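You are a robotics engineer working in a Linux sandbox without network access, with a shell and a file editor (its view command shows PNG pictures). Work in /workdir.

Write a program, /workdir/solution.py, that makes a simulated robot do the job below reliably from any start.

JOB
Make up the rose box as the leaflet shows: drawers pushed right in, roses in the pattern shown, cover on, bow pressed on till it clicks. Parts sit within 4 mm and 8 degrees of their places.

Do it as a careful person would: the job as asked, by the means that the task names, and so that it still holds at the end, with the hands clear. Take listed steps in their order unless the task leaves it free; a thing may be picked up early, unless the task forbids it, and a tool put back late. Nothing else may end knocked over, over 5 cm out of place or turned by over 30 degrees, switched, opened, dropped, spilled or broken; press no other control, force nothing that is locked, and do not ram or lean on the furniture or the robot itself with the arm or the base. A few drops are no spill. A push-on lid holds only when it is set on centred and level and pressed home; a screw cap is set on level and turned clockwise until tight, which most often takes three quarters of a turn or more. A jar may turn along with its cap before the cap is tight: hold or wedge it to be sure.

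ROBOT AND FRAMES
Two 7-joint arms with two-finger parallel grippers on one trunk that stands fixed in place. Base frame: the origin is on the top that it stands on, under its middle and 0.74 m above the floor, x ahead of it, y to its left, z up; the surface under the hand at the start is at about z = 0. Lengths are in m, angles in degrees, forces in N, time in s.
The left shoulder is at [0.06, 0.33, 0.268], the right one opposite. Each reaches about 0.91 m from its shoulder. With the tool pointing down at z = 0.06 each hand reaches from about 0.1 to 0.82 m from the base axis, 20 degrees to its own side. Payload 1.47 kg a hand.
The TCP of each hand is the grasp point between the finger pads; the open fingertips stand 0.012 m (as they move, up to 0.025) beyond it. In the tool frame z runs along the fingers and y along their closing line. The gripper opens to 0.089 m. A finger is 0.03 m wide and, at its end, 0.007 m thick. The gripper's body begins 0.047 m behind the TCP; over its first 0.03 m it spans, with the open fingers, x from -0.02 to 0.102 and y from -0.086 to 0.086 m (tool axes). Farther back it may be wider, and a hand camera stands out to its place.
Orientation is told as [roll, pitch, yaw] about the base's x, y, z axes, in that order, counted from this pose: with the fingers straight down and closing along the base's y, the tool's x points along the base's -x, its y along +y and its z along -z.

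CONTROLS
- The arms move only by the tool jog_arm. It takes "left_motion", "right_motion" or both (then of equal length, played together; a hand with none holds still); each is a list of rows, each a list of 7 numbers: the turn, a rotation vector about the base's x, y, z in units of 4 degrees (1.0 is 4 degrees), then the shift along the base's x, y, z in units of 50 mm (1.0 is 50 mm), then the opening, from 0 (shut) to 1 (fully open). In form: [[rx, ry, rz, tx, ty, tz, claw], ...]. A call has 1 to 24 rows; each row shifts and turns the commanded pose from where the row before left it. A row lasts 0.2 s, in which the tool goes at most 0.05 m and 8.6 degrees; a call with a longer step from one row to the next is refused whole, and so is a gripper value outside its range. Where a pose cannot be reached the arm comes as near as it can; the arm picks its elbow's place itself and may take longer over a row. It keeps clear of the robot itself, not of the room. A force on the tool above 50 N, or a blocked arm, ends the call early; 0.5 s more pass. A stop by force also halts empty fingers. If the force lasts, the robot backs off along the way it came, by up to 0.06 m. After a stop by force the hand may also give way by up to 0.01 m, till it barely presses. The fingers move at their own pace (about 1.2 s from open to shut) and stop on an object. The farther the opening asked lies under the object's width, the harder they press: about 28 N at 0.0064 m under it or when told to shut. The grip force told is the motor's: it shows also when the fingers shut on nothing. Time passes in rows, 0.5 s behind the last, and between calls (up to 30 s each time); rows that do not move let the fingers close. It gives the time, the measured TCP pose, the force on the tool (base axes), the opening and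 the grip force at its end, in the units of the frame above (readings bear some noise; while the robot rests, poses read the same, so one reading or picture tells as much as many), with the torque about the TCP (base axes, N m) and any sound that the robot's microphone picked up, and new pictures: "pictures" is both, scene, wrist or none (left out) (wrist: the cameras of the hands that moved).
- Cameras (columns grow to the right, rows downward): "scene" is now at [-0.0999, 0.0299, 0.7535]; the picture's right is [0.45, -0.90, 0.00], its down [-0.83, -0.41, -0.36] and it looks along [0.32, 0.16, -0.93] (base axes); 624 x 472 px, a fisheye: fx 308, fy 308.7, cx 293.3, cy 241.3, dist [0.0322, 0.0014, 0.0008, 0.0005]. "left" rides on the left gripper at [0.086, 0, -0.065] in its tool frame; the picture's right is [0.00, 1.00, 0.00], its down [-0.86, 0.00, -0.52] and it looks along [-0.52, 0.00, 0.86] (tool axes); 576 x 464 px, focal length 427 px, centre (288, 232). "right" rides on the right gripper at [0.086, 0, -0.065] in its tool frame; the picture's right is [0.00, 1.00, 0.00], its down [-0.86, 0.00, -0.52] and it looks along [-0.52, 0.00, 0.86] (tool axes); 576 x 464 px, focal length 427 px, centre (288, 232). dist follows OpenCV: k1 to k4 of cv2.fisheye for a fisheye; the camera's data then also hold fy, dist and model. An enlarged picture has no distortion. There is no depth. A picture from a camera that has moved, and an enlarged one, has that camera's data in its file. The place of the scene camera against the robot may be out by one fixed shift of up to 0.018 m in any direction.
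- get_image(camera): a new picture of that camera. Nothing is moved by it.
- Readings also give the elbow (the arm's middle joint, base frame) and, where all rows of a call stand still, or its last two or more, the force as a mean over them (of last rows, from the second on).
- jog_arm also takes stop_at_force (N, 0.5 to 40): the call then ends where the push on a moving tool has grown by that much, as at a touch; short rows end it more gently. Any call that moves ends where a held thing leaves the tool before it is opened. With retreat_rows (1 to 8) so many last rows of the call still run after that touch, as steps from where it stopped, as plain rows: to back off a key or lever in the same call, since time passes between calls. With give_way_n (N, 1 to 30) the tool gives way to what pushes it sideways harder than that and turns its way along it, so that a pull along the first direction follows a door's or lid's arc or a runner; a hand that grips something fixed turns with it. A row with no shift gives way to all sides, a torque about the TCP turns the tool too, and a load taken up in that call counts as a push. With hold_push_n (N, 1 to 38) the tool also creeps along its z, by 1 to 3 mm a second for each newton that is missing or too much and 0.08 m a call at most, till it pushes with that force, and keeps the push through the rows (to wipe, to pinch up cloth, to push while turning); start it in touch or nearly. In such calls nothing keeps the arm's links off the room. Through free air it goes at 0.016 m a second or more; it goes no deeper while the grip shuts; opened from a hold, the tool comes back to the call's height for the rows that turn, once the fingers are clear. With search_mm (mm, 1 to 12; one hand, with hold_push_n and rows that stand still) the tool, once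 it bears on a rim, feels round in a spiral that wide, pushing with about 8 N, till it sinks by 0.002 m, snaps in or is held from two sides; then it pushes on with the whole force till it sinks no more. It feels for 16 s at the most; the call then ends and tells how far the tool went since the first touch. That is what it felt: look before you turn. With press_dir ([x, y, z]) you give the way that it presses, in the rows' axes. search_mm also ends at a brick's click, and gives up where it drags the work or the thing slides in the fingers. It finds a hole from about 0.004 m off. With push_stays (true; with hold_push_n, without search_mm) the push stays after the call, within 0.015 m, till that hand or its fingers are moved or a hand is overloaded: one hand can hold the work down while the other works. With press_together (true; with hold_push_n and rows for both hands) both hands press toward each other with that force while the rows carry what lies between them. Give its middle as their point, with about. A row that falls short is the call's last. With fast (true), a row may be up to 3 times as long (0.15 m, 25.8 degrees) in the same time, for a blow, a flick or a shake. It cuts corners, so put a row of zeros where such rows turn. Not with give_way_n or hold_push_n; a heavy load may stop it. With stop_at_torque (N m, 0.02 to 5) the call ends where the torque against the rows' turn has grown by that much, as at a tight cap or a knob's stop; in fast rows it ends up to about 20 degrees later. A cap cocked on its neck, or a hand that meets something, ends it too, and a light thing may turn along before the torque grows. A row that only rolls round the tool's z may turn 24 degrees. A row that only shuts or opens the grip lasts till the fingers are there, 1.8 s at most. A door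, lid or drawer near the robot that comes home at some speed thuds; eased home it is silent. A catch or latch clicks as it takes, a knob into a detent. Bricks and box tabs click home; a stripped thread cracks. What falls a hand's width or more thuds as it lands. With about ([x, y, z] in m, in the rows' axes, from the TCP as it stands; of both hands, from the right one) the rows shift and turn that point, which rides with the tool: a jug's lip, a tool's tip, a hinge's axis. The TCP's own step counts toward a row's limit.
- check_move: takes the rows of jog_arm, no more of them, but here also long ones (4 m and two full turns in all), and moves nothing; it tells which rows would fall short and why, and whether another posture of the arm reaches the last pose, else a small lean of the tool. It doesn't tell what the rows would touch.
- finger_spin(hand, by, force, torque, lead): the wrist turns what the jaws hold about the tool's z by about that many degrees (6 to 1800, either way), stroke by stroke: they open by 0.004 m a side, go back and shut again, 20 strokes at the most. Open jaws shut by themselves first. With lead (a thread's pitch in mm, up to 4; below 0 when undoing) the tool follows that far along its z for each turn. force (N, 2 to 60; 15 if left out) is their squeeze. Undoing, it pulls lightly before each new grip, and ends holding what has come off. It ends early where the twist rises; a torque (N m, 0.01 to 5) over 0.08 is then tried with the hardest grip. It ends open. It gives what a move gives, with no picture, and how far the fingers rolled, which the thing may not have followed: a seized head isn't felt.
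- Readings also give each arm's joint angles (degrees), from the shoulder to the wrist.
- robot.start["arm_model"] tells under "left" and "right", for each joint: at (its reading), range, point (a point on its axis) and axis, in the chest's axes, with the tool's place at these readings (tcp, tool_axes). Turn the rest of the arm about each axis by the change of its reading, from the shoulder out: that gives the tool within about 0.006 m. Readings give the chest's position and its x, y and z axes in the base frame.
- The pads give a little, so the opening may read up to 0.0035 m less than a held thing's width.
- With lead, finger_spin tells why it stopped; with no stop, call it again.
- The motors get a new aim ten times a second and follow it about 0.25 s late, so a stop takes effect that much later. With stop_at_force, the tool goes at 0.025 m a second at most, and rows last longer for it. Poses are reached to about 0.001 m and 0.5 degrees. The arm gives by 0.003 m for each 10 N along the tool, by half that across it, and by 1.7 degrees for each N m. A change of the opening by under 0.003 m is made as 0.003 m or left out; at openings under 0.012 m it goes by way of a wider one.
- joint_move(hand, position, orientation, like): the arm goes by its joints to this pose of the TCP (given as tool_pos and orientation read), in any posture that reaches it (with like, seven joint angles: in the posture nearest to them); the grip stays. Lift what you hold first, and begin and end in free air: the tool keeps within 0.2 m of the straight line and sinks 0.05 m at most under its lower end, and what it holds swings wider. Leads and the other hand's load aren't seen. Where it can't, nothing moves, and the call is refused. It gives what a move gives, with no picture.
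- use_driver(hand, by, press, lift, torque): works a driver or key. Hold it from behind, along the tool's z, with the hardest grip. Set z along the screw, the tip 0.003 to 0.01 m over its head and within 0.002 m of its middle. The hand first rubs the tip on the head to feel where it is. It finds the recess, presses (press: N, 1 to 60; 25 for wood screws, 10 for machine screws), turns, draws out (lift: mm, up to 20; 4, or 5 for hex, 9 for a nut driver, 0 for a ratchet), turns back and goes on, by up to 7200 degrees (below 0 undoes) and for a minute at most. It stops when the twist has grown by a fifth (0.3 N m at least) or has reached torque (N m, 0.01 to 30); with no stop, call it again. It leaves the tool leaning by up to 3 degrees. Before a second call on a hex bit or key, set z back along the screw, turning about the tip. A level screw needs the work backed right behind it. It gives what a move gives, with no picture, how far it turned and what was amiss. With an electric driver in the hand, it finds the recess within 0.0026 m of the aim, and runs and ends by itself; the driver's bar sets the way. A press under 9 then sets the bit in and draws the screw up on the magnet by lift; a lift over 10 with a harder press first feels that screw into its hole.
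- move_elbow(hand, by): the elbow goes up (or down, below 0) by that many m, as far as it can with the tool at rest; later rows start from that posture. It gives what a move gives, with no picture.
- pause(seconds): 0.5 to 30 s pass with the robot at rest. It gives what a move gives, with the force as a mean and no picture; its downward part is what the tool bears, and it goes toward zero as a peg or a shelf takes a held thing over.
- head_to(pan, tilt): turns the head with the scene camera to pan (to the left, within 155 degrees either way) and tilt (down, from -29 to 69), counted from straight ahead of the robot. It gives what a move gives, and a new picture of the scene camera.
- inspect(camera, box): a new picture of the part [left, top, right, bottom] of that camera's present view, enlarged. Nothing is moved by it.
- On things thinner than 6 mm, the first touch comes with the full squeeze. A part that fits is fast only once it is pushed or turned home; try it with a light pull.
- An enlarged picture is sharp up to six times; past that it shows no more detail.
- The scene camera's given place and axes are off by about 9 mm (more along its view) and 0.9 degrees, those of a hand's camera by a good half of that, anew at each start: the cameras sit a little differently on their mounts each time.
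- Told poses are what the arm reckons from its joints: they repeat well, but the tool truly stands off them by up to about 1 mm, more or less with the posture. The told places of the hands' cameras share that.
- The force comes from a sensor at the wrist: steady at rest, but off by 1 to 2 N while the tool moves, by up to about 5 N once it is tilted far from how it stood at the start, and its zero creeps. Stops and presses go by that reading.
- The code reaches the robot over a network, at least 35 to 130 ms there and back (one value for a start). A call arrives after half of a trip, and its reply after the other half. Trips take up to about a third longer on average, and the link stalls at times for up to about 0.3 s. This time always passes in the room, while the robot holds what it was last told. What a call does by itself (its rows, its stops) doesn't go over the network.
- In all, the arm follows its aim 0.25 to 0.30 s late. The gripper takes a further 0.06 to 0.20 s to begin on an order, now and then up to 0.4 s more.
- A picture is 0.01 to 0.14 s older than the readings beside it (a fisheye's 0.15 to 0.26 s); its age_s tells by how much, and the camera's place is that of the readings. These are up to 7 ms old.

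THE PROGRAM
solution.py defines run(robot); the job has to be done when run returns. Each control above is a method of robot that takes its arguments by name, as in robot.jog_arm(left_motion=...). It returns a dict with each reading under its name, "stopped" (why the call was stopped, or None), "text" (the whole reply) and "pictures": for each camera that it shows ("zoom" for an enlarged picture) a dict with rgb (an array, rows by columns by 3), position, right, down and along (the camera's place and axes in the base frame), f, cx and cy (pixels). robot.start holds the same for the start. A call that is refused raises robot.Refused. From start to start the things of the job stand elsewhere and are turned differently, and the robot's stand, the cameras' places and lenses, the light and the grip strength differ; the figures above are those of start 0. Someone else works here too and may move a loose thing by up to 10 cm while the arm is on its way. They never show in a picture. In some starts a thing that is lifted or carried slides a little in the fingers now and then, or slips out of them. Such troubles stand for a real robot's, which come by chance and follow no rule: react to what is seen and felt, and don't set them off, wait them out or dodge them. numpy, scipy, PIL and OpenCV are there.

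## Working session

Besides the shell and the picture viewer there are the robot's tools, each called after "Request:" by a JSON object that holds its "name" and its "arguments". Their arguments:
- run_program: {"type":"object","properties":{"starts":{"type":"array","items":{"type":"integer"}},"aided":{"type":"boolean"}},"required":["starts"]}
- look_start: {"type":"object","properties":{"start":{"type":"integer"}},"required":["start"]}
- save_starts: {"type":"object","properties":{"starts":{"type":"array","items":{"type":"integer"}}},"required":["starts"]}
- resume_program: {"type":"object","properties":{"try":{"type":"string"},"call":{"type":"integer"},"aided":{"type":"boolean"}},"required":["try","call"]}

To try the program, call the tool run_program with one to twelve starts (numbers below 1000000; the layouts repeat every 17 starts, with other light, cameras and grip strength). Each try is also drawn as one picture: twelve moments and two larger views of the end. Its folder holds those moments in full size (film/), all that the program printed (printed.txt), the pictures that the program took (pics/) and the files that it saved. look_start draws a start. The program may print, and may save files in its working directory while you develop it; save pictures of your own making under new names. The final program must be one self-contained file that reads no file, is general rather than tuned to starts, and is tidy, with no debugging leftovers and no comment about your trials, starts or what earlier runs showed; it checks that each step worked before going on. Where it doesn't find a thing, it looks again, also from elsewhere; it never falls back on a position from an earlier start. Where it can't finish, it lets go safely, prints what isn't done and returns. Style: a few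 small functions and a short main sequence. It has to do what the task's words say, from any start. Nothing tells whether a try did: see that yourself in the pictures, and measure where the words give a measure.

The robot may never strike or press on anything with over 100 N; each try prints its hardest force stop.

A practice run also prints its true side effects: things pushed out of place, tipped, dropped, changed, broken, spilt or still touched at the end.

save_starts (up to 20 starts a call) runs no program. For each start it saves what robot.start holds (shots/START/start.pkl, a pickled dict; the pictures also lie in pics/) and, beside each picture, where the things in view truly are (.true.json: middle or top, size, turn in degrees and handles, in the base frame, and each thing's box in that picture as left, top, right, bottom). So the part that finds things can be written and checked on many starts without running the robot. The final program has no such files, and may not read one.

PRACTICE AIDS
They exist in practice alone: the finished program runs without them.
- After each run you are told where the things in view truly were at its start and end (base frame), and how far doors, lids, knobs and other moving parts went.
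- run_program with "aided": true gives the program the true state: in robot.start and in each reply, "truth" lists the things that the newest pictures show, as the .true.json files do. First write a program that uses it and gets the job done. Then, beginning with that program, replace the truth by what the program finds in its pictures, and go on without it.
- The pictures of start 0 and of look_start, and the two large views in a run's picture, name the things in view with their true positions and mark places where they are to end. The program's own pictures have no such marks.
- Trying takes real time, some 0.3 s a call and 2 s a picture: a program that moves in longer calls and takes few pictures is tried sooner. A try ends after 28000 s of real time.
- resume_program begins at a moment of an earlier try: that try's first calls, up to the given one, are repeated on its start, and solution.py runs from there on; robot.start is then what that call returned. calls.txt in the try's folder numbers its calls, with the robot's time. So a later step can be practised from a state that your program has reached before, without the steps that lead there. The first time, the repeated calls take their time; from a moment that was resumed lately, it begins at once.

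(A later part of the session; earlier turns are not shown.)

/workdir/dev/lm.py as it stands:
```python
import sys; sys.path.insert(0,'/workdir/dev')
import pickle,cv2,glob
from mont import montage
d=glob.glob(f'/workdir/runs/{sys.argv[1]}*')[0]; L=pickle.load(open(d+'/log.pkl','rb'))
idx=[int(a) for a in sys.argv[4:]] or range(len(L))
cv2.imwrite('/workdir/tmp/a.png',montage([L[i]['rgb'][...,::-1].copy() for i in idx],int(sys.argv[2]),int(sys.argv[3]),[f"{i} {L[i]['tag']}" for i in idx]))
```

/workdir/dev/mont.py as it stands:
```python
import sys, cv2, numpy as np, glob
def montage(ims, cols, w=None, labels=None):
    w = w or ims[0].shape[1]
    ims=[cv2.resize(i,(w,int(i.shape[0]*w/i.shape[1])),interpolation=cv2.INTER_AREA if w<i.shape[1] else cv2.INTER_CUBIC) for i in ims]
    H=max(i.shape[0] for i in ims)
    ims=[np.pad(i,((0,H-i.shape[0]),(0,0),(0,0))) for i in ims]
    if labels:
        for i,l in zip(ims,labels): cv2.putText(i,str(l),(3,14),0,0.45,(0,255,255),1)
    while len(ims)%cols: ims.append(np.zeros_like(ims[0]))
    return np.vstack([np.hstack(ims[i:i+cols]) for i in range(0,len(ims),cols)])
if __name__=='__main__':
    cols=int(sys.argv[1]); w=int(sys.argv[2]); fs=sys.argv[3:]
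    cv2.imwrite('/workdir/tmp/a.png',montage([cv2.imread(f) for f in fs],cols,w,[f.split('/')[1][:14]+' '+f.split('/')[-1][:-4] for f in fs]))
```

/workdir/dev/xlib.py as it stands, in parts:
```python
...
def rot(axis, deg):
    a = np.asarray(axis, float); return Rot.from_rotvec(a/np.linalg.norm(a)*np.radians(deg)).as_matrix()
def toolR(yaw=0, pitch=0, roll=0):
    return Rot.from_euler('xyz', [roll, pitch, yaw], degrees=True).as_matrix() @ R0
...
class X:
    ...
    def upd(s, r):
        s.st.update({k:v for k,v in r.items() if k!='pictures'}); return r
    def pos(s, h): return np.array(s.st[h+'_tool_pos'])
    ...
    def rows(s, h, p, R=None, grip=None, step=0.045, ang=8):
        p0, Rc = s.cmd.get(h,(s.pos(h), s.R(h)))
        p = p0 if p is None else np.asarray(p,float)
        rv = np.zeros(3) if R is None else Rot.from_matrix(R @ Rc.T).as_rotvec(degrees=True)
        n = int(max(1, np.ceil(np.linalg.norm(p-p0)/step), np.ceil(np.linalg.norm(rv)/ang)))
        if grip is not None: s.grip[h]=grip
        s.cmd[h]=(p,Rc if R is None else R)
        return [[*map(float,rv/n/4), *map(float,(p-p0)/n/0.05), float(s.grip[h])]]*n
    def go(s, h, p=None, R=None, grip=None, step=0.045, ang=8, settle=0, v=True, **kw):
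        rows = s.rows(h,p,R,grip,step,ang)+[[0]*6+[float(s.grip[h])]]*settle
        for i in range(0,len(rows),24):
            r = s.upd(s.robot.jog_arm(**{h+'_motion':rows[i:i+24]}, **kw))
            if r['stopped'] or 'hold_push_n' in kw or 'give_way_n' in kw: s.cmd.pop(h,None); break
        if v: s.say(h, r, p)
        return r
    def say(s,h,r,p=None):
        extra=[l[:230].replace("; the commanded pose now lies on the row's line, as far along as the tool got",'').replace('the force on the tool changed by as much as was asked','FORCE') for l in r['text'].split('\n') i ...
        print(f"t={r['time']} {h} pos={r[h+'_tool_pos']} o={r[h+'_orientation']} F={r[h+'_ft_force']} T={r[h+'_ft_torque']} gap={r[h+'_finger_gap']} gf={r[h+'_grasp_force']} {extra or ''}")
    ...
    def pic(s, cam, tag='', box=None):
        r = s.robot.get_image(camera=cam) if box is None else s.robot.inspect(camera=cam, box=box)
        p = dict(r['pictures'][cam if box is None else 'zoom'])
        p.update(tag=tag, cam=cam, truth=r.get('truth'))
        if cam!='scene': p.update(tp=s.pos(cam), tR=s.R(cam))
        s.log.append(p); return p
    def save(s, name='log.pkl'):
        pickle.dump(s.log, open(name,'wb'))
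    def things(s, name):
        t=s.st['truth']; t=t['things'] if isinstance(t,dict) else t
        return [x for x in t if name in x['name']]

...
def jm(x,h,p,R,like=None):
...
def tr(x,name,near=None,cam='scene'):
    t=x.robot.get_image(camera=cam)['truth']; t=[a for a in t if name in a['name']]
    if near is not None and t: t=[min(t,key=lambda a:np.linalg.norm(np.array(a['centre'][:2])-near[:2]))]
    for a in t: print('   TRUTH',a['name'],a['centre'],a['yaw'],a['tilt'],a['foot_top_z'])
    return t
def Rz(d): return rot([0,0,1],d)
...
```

Request:
{"name": "run_program", "arguments": {"starts": [3], "aided": true}}

```text
start 3: the program ran to its end; ended at 51 s after 35 calls; force stops 1, the hardest at 50 N; side effects: none; picture: runs/010_start3/film.png
truly, at the start (base frame, m): rose box middle [0.303, -0.075, 0.037], turned -92.0 degrees; soap drawer middle [0.474, -0.119, 0.015], turned -167.0 degrees; soap drawer middle [0.52, -0.313, 0.015], turned 142.0 degrees; soap rose middle [0.507, 0.294, 0.031], turned -5.0 degrees; soap rose middle [0.422, 0.153, 0.038], turned -90.0 degrees; soap rose middle [0.422, 0.095, 0.038], turned -90.0 degrees; soap rose middle [0.421, 0.27, 0.031], turned 2.0 degrees; soap rose middle [0.364, 0.153, 0.038], turned -90.0 degrees; soap rose middle [0.364, 0.095, 0.038], turned -90.0 degrees; soap rose middle [0.306, 0.211, 0.038], turned -90.0 degrees; soap rose middle [0.306, 0.153, 0.038], turned -90.0 degrees; soap rose middle [0.306, 0.095, 0.038], turned -90.0 degrees; soap rose middle [0.333, 0.283, 0.031], turned 3.0 degrees; soap rose middle [0.135, 0.096, 0.031], turned 43.0 degrees; soap rose middle [0.248, 0.095, 0.038], turned -90.0 degrees; clear cover middle [0.338, -0.306, 0.037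], turned -1.0 degrees
truly, at the end (base frame, m): rose box middle [0.248, -0.082, 0.037], turned -94.0 degrees; soap drawer middle [0.474, -0.119, 0.015], turned -167.0 degrees; soap drawer middle [0.52, -0.313, 0.015], turned 142.0 degrees; soap rose middle [0.507, 0.294, 0.031], turned -5.0 degrees; soap rose middle [0.422, 0.153, 0.038], turned -90.0 degrees; soap rose middle [0.422, 0.095, 0.038], turned -90.0 degrees; soap rose middle [0.421, 0.27, 0.031], turned 2.0 degrees; soap rose middle [0.364, 0.153, 0.038], turned -90.0 degrees; soap rose middle [0.364, 0.095, 0.038], turned -90.0 degrees; soap rose middle [0.306, 0.211, 0.038], turned -90.0 degrees; soap rose middle [0.306, 0.153, 0.038], turned -90.0 degrees; soap rose middle [0.306, 0.095, 0.038], turned -90.0 degrees; soap rose middle [0.333, 0.283, 0.031], turned 3.0 degrees; soap rose middle [0.135, 0.096, 0.031], turned 43.0 degrees; soap rose middle [0.248, 0.095, 0.038], turned -90.0 degrees; clear cover middle [0.287, -0.306, 0.037], turned -1.0 degrees
] F=[-1.6, -8.9, 2.0] T=[0.02, 0.02, 0.03] gap=0.0 gf=21.5 
   TRUTH rose box [0.247, -0.082, 0.037] -92.0 0 [0.0, 0.074]
t=37.9 left pos=[0.2511, 0.0191, 0.1644] o=[-0.1, 0.0, -1.9] F=[0.1, -0.1, -0.1] T=[0.01, 0.02, 0.0] gap=0.0 gf=22.8 
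t=37.9 right pos=[0.2444, -0.1839, 0.1643] o=[-0.2, 0.0, -2.0] F=[0.5, -0.4, -0.3] T=[0.07, 0.06, 0.0] gap=0.0 gf=21.6 
   TRUTH rose box [0.248, -0.082, 0.037] -94.0 0 [0.0, 0.074]
t=40.6 left pos=[0.3131, -0.0417, 0.164] o=[0.3, -0.1, -51.1] F=[-0.2, 0.3, -0.4] T=[-0.04, -0.01, 0.0] gap=0.0 gf=22.7 
t=40.6 right pos=[0.1819, -0.1215, 0.1635] o=[0.3, -0.1, -52.0] F=[0.2, -0.5, 0.1] T=[0.08, 0.03, 0.0] gap=0.0 gf=21.7 
   TRUTH rose box [0.248, -0.082, 0.037] -94.0 0 [0.0, 0.074]
t=46.0 left pos=[0.203, -0.0546, 0.163] o=[-0.8, -0.2, 39.1] F=[-4.9, 7.1, 0.5] T=[-0.47, -0.33, 0.15] gap=0.0 gf=22.5 
t=46.0 right pos=[0.291, -0.1076, 0.1635] o=[0.9, -0.3, 38.4] F=[4.8, -7.7, -0.4] T=[0.53, 0.26, 0.25] gap=0.0 gf=21.3 
   TRUTH rose box [0.248, -0.082, 0.037] -94.0 0 [0.0, 0.074]
t=47.8 left pos=[0.2024, -0.0553, 0.0993] o=[-1.3, 0.0, 39.3] F=[-0.2, 0.8, 3.0] T=[0.0, 0.07, -0.01] gap=0.0059 gf=0.0 ['stops so far: 1, the hardest at 50 N', 'stopped in row 6 (left hand): the force on the tool passed its limit at 50 N (the readings are from after the stop); the commanded pose is now the measured one']
t=47.8 right pos=[0.2911, -0.1067, 0.0993] o=[1.2, -0.2, 38.7] F=[0.5, -0.8, -0.3] T=[0.1, 0.05, 0.0] gap=0.0 gf=21.6 ['stops so far: 1, the hardest at 50 N', 'stopped in row 6 (left hand): the force on the tool passed its limit at 50 N (the readings are from after the stop); the commanded pose is now the measured one']
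   TRUTH rose box [0.248, -0.082, 0.037] -94.0 0 [0.0, 0.074]
t=49.1 left pos=[0.2031, -0.0457, 0.0985] o=[-1.0, 0.0, 39.2] F=[-0.2, -0.3, 0.0] T=[0.05, -0.03, 0.0] gap=0.0 gf=23.3 ['stops so far: 1, the hardest at 50 N']
t=49.1 right pos=[0.2914, -0.1155, 0.099] o=[0.9, -0.2, 38.4] F=[0.1, -0.3, -0.3] T=[0.05, 0.01, 0.0] gap=0.0 gf=22.0 ['stops so far: 1, the hardest at 50 N']
   TRUTH rose box [0.248, -0.082, 0.037] -94.0 0 [0.0, 0.074]
t=50.7 left pos=[0.2028, -0.0459, 0.1988] o=[-0.8, -0.1, 39.2] F=[0.1, -0.3, 0.1] T=[0.05, 0.02, 0.01] gap=0.0 gf=22.4 ['stops so far: 1, the hardest at 50 N']
t=50.7 right pos=[0.2902, -0.1156, 0.1992] o=[0.9, -0.2, 38.5] F=[0.0, 0.2, -0.8] T=[-0.02, 0.01, -0.01] gap=0.0 gf=21.6 ['stops so far: 1, the hardest at 50 N']
   TRUTH rose box [0.248, -0.082, 0.037] -94.0 0 [0.0, 0.074]
```

```bash
cd /workdir; tail -n +8 runs/010*/printed.txt | head -12 | cut -c1-330
```

```text
t=33.3 left pos=[0.2519, 0.0367, 0.0735] o=[0.3, 0.2, -1.6] F=[0.3, 12.2, 4.9] T=[0.06, -0.07, -0.03] gap=0.0 gf=22.2 
t=33.3 right pos=[0.2427, -0.2003, 0.0734] o=[-0.6, 0.3, -2.1] F=[1.1, -16.4, 3.4] T=[-0.04, -0.02, 0.0] gap=0.0 gf=21.2 
   TRUTH rose box [0.247, -0.082, 0.037] -92.0 0 [0.0, 0.074]
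t=35.0 left pos=[0.2518, 0.037, 0.0734] o=[0.2, 0.1, -1.6] F=[0.9, 7.2, 1.4] T=[0.01, -0.02, -0.01] gap=0.0 gf=22.2 
t=35.0 right pos=[0.2429, -0.2005, 0.0733] o=[-0.4, 0.2, -2.0] F=[-1.6, -8.9, 2.0] T=[0.02, 0.02, 0.03] gap=0.0 gf=21.5 
   TRUTH rose box [0.247, -0.082, 0.037] -92.0 0 [0.0, 0.074]
t=37.9 left pos=[0.2511, 0.0191, 0.1644] o=[-0.1, 0.0, -1.9] F=[0.1, -0.1, -0.1] T=[0.01, 0.02, 0.0] gap=0.0 gf=22.8 
t=37.9 right pos=[0.2444, -0.1839, 0.1643] o=[-0.2, 0.0, -2.0] F=[0.5, -0.4, -0.3] T=[0.07, 0.06, 0.0] gap=0.0 gf=21.6 
   TRUTH rose box [0.248, -0.082, 0.037] -94.0 0 [0.0, 0.074]
t=40.6 left pos=[0.3131, -0.0417, 0.164] o=[0.3, -0.1, -51.1] F=[-0.2, 0.3, -0.4] T=[-0.04, -0.01, 0.0] gap=0.0 gf=22.7 
t=40.6 right pos=[0.1819, -0.1215, 0.1635] o=[0.3, -0.1, -52.0] F=[0.2, -0.5, 0.1] T=[0.08, 0.03, 0.0] gap=0.0 gf=21.7 
   TRUTH rose box [0.248, -0.082, 0.037] -94.0 0 [0.0, 0.074]
```

```bash
cd /workdir; cat > dev/e8.py <<'EOF'
def run(robot):
    x = X(robot)
    t=x.things('rose box')[0]; b=np.array([*t['centre'][:2],0]); yaw=t['yaw']
    B=lambda u,v,z: b+Rz(yaw)@[u,v,z]
    def both(rows,**kw):
        n=max(map(len,rows)); rows=[r+[[0]*7]*(n-len(r)) for r in rows]
        r=x.upd(robot.jog_arm(left_motion=rows[0],right_motion=rows[1],**kw)); x.say('left',r); x.say('right',r); x.cmd={}; tr(x,'box',b); return r
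    jm(x,'left',[0.33,0.33,0.4],toolR(20))
    ex=Rz(yaw)@[1,0,0]; ey=Rz(yaw)@[0,1,0]
    Rs={}
    for h,u in (('right',1),('left',-1)):
        Rs[h]=rot(ey,22*u)@toolR(yaw+90)
        tip=lambda uu,z: B(uu*u,0,z)-Rs[h][:,2]*0.0243
        jm(x,h,tip(0.12,0.15),Rs[h])
        x.go(h,tip(0.119,0.09),grip=0,settle=3,v=False); x.go(h,tip(0.119,0.052),step=0.004,stop_at_force=3)
    both([x.rows('left',x.pos('left')+ex*0.006,step=0.003),x.rows('right',x.pos('right')-ex*0.006,step=0.003)])
    Z=[[0]*7]*4
    both([Z,Z],hold_push_n=10,press_together=True)
    ab=lambda: list(map(float,(x.pos('left')-x.pos('right'))/2))
    d0=np.linalg.norm(ab())
    for U in ([[0,0,0,0,0,0.3,0]]*6+Z, [[0,0,-1.0,0,0,0,0]]*20+Z, [[0,0,1.,0,0,0,0]]*20+Z,[[0,0,1.,0,0,0,0]]*20+Z,[[0,0,-1.,0,0,0,0]]*20+Z,[[0,0,0,0,0,-0.3,0]]*5+[[0,0,0,0,0,-0.05,0]]*6+Z):
        both([U,U],hold_push_n=10,press_together=True,about=ab())
        print(x.st['left_joint angles'],x.st['right_joint angles'])
        x.pic('scene','lift',[150,120,450,420])
        if np.linalg.norm(ab())<d0-0.005: return x.save()
    both([x.rows('left',x.pos('left')+Rz(yaw)@[-0.008,0,0],step=0.003),x.rows('right',x.pos('right')+Rz(yaw)@[0.008,0,0],step=0.003)])
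    U=[[0,0,0,0,0,0.5,0]]*4
    both([U,U])
    x.save()
EOF
cat dev/xlib.py dev/e8.py > solution.py
```

```text
(no output)
```

Request:
{"name": "run_program", "arguments": {"starts": [3], "aided": true}}

```text
start 3: the program crashed; ended at 20 s after 8 calls; force stops 0; side effects: none; picture: runs/011_start3/film.png
truly, at the start (base frame, m): rose box middle [0.303, -0.075, 0.037], turned -92.0 degrees; soap drawer middle [0.474, -0.119, 0.015], turned -167.0 degrees; soap drawer middle [0.52, -0.313, 0.015], turned 142.0 degrees; soap rose middle [0.507, 0.294, 0.031], turned -5.0 degrees; soap rose middle [0.422, 0.153, 0.038], turned -90.0 degrees; soap rose middle [0.422, 0.095, 0.038], turned -90.0 degrees; soap rose middle [0.421, 0.27, 0.031], turned 2.0 degrees; soap rose middle [0.364, 0.153, 0.038], turned -90.0 degrees; soap rose middle [0.364, 0.095, 0.038], turned -90.0 degrees; soap rose middle [0.306, 0.211, 0.038], turned -90.0 degrees; soap rose middle [0.306, 0.153, 0.038], turned -90.0 degrees; soap rose middle [0.306, 0.095, 0.038], turned -90.0 degrees; soap rose middle [0.333, 0.283, 0.031], turned 3.0 degrees; soap rose middle [0.135, 0.096, 0.031], turned 43.0 degrees; soap rose middle [0.248, 0.095, 0.038], turned -90.0 degrees; clear cover middle [0.338, -0.306, 0.037], turned -1.0 degrees
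truly, at the end (base frame, m): rose box middle [0.303, -0.075, 0.037], turned -92.0 degrees; soap drawer middle [0.474, -0.119, 0.015], turned -167.0 degrees; soap drawer middle [0.52, -0.313, 0.015], turned 142.0 degrees; soap rose middle [0.507, 0.294, 0.031], turned -5.0 degrees; soap rose middle [0.422, 0.153, 0.038], turned -90.0 degrees; soap rose middle [0.422, 0.095, 0.038], turned -90.0 degrees; soap rose middle [0.421, 0.27, 0.031], turned 2.0 degrees; soap rose middle [0.364, 0.153, 0.038], turned -90.0 degrees; soap rose middle [0.364, 0.095, 0.038], turned -90.0 degrees; soap rose middle [0.306, 0.211, 0.038], turned -90.0 degrees; soap rose middle [0.306, 0.153, 0.038], turned -90.0 degrees; soap rose middle [0.306, 0.095, 0.038], turned -90.0 degrees; soap rose middle [0.333, 0.283, 0.031], turned 3.0 degrees; soap rose middle [0.135, 0.096, 0.031], turned 43.0 degrees; soap rose middle [0.248, 0.095, 0.038], turned -90.0 degrees; clear cover middle [0.338, -0.306, 0.037], turned -1.0 degrees
t=13.3 right pos=[0.2986, -0.2034, 0.0744] o=[21.8, 0.2, -1.9] F=[-0.2, -0.3, -0.2] T=[0.06, -0.05, -0.01] gap=0.0 gf=21.8 
t=15.7 left pos=[0.3648, 0.15, 0.2757] o=[-14.3, 0.4, 3.2] F=[0.0, 0.0, -0.4] T=[0.0, 0.01, -0.01] gap=0.0887 gf=0.0 ['the left forearm leant on something, up to 44 N', 'hardest press of base, trunk or arm so far: 37 N', 'stops so far: 1', 'stopped (left hand): the arm was blocked; the commanded pose is now the measured one']
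t=20.0 left pos=[0.365, 0.1491, 0.1771] o=[-14.3, 0.6, 3.0] F=[0.0, -0.1, 0.1] T=[0.03, 0.0, -0.01] gap=0.0 gf=20.2 ['hardest press of base, trunk or arm so far: 37 N', 'stops so far: 1']
Traceback (most recent call last):
  File "solution.py", line 118, in run
    both([x.rows('left',x.pos('left')+ex*0.006,step=0.003),x.rows('right',x.pos('right')-ex*0.006,step=0.003)])
    ~~~~^^^^^^^^^^^^^^^^^^^^^^^^^^^^^^^^^^^^^^^^^^^^^^^^^^^^^^^^^^^^^^^^^^^^^^^^^^^^^^^^^^^^^^^^^^^^^^^^^^^^^^^
  File "solution.py", line 109, in both
    r=x.upd(robot.jog_arm(left_motion=rows[0],right_motion=rows[1],**kw)); x.say('left',r); x.say('right',r); x.cmd={}; tr(x,'box',b); return r
            ~~~~~~~~~~~~~^^^^^^^^^^^^^^^^^^^^^^^^^^^^^^^^^^^^^^^^^^^^^^^
Refused: the rows must be a list of 1 to 24 entries
```

```bash
cd /workdir; head -20 runs/011*/printed.txt | cut -c1-300;  python3 dev/lm.py 011 3 480
```

```text
t=13.3 right pos=[0.2986, -0.2034, 0.0744] o=[21.8, 0.2, -1.9] F=[-0.2, -0.3, -0.2] T=[0.06, -0.05, -0.01] gap=0.0 gf=21.8 
t=15.7 left pos=[0.3648, 0.15, 0.2757] o=[-14.3, 0.4, 3.2] F=[0.0, 0.0, -0.4] T=[0.0, 0.01, -0.01] gap=0.0887 gf=0.0 ['the left forearm leant on something, up to 44 N', 'hardest press of base, trunk or arm so far: 37 N', 'stops so far: 1', 'stopped (left hand): the arm was blocked; the commanded pos
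t=20.0 left pos=[0.365, 0.1491, 0.1771] o=[-14.3, 0.6, 3.0] F=[0.0, -0.1, 0.1] T=[0.03, 0.0, -0.01] gap=0.0 gf=20.2 ['hardest press of base, trunk or arm so far: 37 N', 'stops so far: 1']
Traceback (most recent call last):
  File "solution.py", line 118, in run
    both([x.rows('left',x.pos('left')+ex*0.006,step=0.003),x.rows('right',x.pos('right')-ex*0.006,step=0.003)])
    ~~~~^^^^^^^^^^^^^^^^^^^^^^^^^^^^^^^^^^^^^^^^^^^^^^^^^^^^^^^^^^^^^^^^^^^^^^^^^^^^^^^^^^^^^^^^^^^^^^^^^^^^^^^
  File "solution.py", line 109, in both
    r=x.upd(robot.jog_arm(left_motion=rows[0],right_motion=rows[1],**kw)); x.say('left',r); x.say('right',r); x.cmd={}; tr(x,'box',b); return r
            ~~~~~~~~~~~~~^^^^^^^^^^^^^^^^^^^^^^^^^^^^^^^^^^^^^^^^^^^^^^^
Refused: the rows must be a list of 1 to 24 entriesTraceback (most recent call last):
  File "/workdir/dev/lm.py", line 4, in <module>
    d=glob.glob(f'/workdir/runs/{sys.argv[1]}*')[0]; L=pickle.load(open(d+'/log.pkl','rb'))
                                                                   ~~~~^^^^^^^^^^^^^^^^^^^
FileNotFoundError: [Errno 2] No such file or directory: '/workdir/runs/011_start3/log.pkl'
```

View /workdir/tmp/a.png

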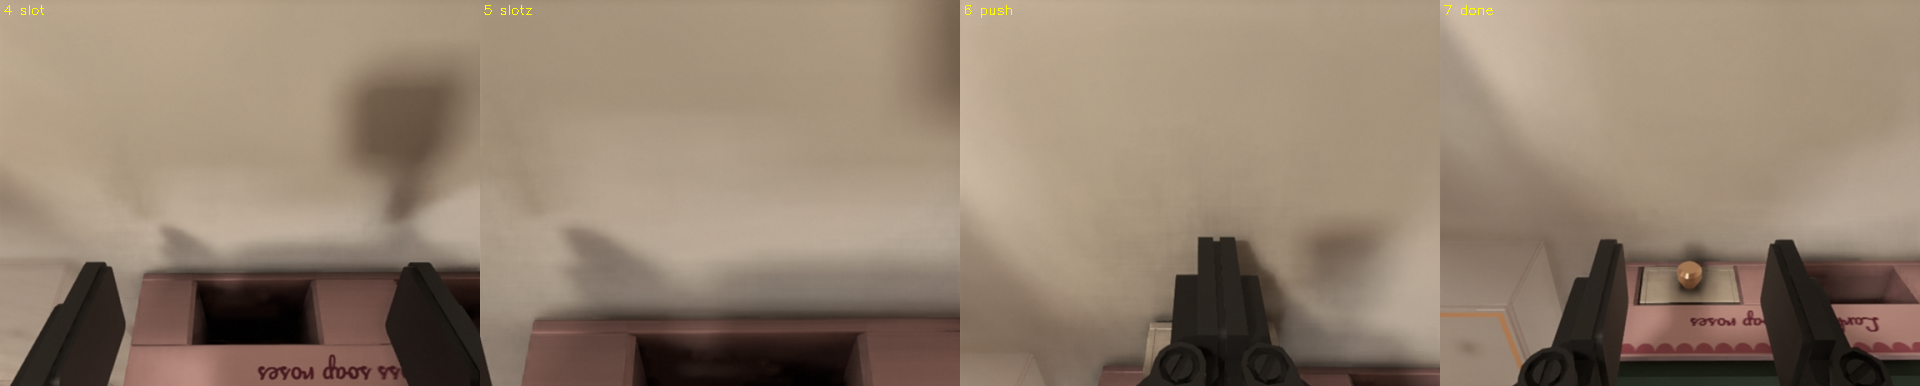

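```bash
cd /workdir && ls && ls dev runs && cat dev/xlib.py && cat dev/ortho.py
```

```text
dev
pics
runs
shots
solution.py
start0
tmp
dev:
cal0.py
e1.py
e2.py
e3.py
e4.py
e5.py
e6.py
e7.py
e8.py
kin0.py
lm.py
meas0.py
mont.py
ortho.py
xlib.py

runs:
002_start0
003_start0
004_start16
004_start6
004_start8
004_start9
005_start2
006_start2
007_start2
008_start2
009_start3
010_start3
011_start3
import numpy as np, cv2, pickle, json, time
from scipy.spatial.transform import Rotation as Rot
R0 = np.diag([-1., 1., -1.])
def rot(axis, deg):
    a = np.asarray(axis, float); return Rot.from_rotvec(a/np.linalg.norm(a)*np.radians(deg)).as_matrix()
def toolR(yaw=0, pitch=0, roll=0):
    return Rot.from_euler('xyz', [roll, pitch, yaw], degrees=True).as_matrix() @ R0
CAM_T = np.array([0.086, 0, -0.065])
class X:
    def __init__(s, robot):
        s.robot = robot; s.st = dict(robot.start); s.grip = {'left':1,'right':1}; s.log=[]; s.cmd={}
        for h in s.grip: s.grip[h]=min(1,s.st[h+'_finger_gap']/0.0888)
    def upd(s, r):
        s.st.update({k:v for k,v in r.items() if k!='pictures'}); return r
    def pos(s, h): return np.array(s.st[h+'_tool_pos'])
    def R(s, h):
        o = s.st[h+'_orientation']; return toolR(o[2], o[1], o[0])
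    def rows(s, h, p, R=None, grip=None, step=0.045, ang=8):
        p0, Rc = s.cmd.get(h,(s.pos(h), s.R(h)))
        p = p0 if p is None else np.asarray(p,float)
        rv = np.zeros(3) if R is None else Rot.from_matrix(R @ Rc.T).as_rotvec(degrees=True)
        n = int(max(1, np.ceil(np.linalg.norm(p-p0)/step), np.ceil(np.linalg.norm(rv)/ang)))
        if grip is not None: s.grip[h]=grip
        s.cmd[h]=(p,Rc if R is None else R)
        return [[*map(float,rv/n/4), *map(float,(p-p0)/n/0.05), float(s.grip[h])]]*n
    def go(s, h, p=None, R=None, grip=None, step=0.045, ang=8, settle=0, v=True, **kw):
        rows = s.rows(h,p,R,grip,step,ang)+[[0]*6+[float(s.grip[h])]]*settle
        for i in range(0,len(rows),24):
            r = s.upd(s.robot.jog_arm(**{h+'_motion':rows[i:i+24]}, **kw))
            if r['stopped'] or 'hold_push_n' in kw or 'give_way_n' in kw: s.cmd.pop(h,None); break
        if v: s.say(h, r, p)
        return r
    def say(s,h,r,p=None):
        extra=[l[:230].replace("; the commanded pose now lies on the row's line, as far along as the tool got",'').replace('the force on the tool changed by as much as was asked','FORCE') for l in r['text'].split('\n') if not l.startswith(('left','right','chest','head','time'))]
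        print(f"t={r['time']} {h} pos={r[h+'_tool_pos']} o={r[h+'_orientation']} F={r[h+'_ft_force']} T={r[h+'_ft_torque']} gap={r[h+'_finger_gap']} gf={r[h+'_grasp_force']} {extra or ''}")
    def look(s, h, target, dist, yaw, elev):
        """camera looks at target from dist, heading yaw, elev deg below horizontal"""
        R = toolR(yaw, elev-59.0)
        d = rot([0,0,1],yaw) @ np.array([np.cos(np.radians(elev)),0,-np.sin(np.radians(elev))])
        c = np.asarray(target)-d*dist
        s.go(h, c-R@CAM_T, R, settle=1)
    def pic(s, cam, tag='', box=None):
        r = s.robot.get_image(camera=cam) if box is None else s.robot.inspect(camera=cam, box=box)
        p = dict(r['pictures'][cam if box is None else 'zoom'])
        p.update(tag=tag, cam=cam, truth=r.get('truth'))
        if cam!='scene': p.update(tp=s.pos(cam), tR=s.R(cam))
        s.log.append(p); return p
    def save(s, name='log.pkl'):
        pickle.dump(s.log, open(name,'wb'))
    def things(s, name):
        t=s.st['truth']; t=t['things'] if isinstance(t,dict) else t
        return [x for x in t if name in x['name']]

def rodr(a, t):
    K = np.array([[0,-a[2],a[1]],[a[2],0,-a[0]],[-a[1],a[0],0]])
    return np.eye(3)+np.sin(t)*K+(1-np.cos(t))*K@K
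class Kin:
    def __init__(s, start, h):
        m=start['arm_model'][h]; s.P=np.array(m['point'])+start['chest position']; s.A=np.array(m['axis']); s.A/=np.linalg.norm(s.A,axis=1)[:,None]
        s.tcp=np.array(m['tcp'])+start['chest position']; s.T=np.array(m['tool_axes']).T; s.at=np.array(m['at']); s.rng=np.array(m['range']); s.h=h
    def fk(s,q):
        R=np.eye(3); t=np.zeros(3); P=[];A=[]
        for p,a,d in zip(s.P,s.A,np.radians(q-s.at)):
            P.append(R@p+t); A.append(R@a); Q=rodr(a,d); t=R@(p-Q@p)+t; R=R@Q
        return R@s.tcp+t, R@s.T, np.array(P), np.array(A)
    def ik(s,p,R,q0,w=np.array([0.1,0.1,1,0.1,0.5,0.1,0.02]),pref=None,it=60):
        q=np.array(q0,float); pref=np.array([0,0,0,100,0,80,0.]) if pref is None else pref
        for i in range(it):
            pp,RR,P,A=s.fk(q)
            e=np.r_[p-pp,0.3*Rot.from_matrix(R@RR.T).as_rotvec()]
            J=np.vstack([np.cross(A,pp-P).T,0.3*A.T])
            Ji=J.T@np.linalg.inv(J@J.T+1e-4*np.eye(6))
            dq=Ji@e+(np.eye(7)-Ji@J)@(w*np.radians(pref-q))*(0.5 if i<it-8 else 0)
            dq=np.degrees(dq); dq*=min(1,25/np.abs(dq).max()); q+=dq
            for j in (0,2,4,6): q[j]=(q[j]+180)%360-180
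            q=np.clip(q,s.rng[:,0]-5,s.rng[:,1]+5)
        return q,np.linalg.norm(e)
def jm(x,h,p,R,like=None):
    k=Kin(x.robot.start,h); p=np.asarray(p,float)
    if like is None:
        sg=1 if h=='right' else -1
        hd=np.degrees(np.arctan2(p[1]-k.P[0][1],p[0]-k.P[0][0]))*sg
        like,e=k.ik(p,R,[hd,0,0,100,0,80,0])
    o=Rot.from_matrix(R@R0).as_euler('xyz',degrees=True)
    try:
        r=x.upd(x.robot.joint_move(hand=h,position=list(map(float,p)),orientation=list(map(float,o)),like=list(map(float,like))))
    except x.robot.Refused as ex:
        print('REFUSED',ex, np.round(like)); return None
    x.cmd[h]=(p,R)
    if np.linalg.norm(x.pos(h)-p)>0.003: x.say(h,r,p)
    return r

def tr(x,name,near=None,cam='scene'):
    t=x.robot.get_image(camera=cam)['truth']; t=[a for a in t if name in a['name']]
    if near is not None and t: t=[min(t,key=lambda a:np.linalg.norm(np.array(a['centre'][:2])-near[:2]))]
    for a in t: print('   TRUTH',a['name'],a['centre'],a['yaw'],a['tilt'],a['foot_top_z'])
    return t
def Rz(d): return rot([0,0,1],d)
def jlook(x,h,target,dist,yaw,elev):
    R = toolR(yaw, elev-59.0)
    d = rot([0,0,1],yaw) @ np.array([np.cos(np.radians(elev)),0,-np.sin(np.radians(elev))])
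    return jm(x,h,np.asarray(target)-d*dist-R@CAM_T,R)
import numpy as np, cv2
def project(p, X):
    X=np.asarray(X,float); d=X-p['position']
    x,y,z=d@p['right'],d@p['down'],d@p['along']
    if p.get('model')=='fisheye':
        r=np.hypot(x,y); th=np.arctan2(r,z); k=p['dist']; t2=th*th
        s=th*(1+t2*(k[0]+t2*(k[1]+t2*(k[2]+t2*k[3]))))/np.maximum(r,1e-9)
        return np.stack([p['f']*x*s+p['cx'],p['fy']*y*s+p['cy']],-1)
    z=np.where(z>1e-3,z,np.nan)
    return np.stack([p['f']*x/z+p['cx'],p['f']*y/z+p['cy']],-1)
def backproj(p, uv, z):
    uv=np.asarray(uv,float)
    d=p['along']+((uv[...,0]-p['cx'])/p['f'])[...,None]*p['right']+((uv[...,1]-p['cy'])/p['f'])[...,None]*p['down']
    return p['position']+d*((z-p['position'][2])/d[...,2])[...,None]
def ortho(p,z=0,x=(0.8,-0.15),y=(0.9,-0.6),res=0.0015,grid=True):
    xs=np.arange(x[0],x[1],-res); ys=np.arange(y[0],y[1],-res)
    X=np.stack(np.broadcast_arrays(xs[:,None],ys[None,:],z),-1)
    uv=np.nan_to_num(project(p,X),nan=-10).astype(np.float32)
    im=cv2.remap(p['rgb'][...,::-1].copy(),uv[...,0],uv[...,1],cv2.INTER_LINEAR)
    if grid:
        for gx in np.arange(-0.2,0.9,0.1):
            for gy in np.arange(-0.7,1.0,0.1):
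                c=(int((y[0]-gy)/res),int((x[0]-gx)/res)); cv2.circle(im,c,2 if abs(gx)>.01 and abs(gy)>.01 else 4,(255,255,0),-1)
    return im
```

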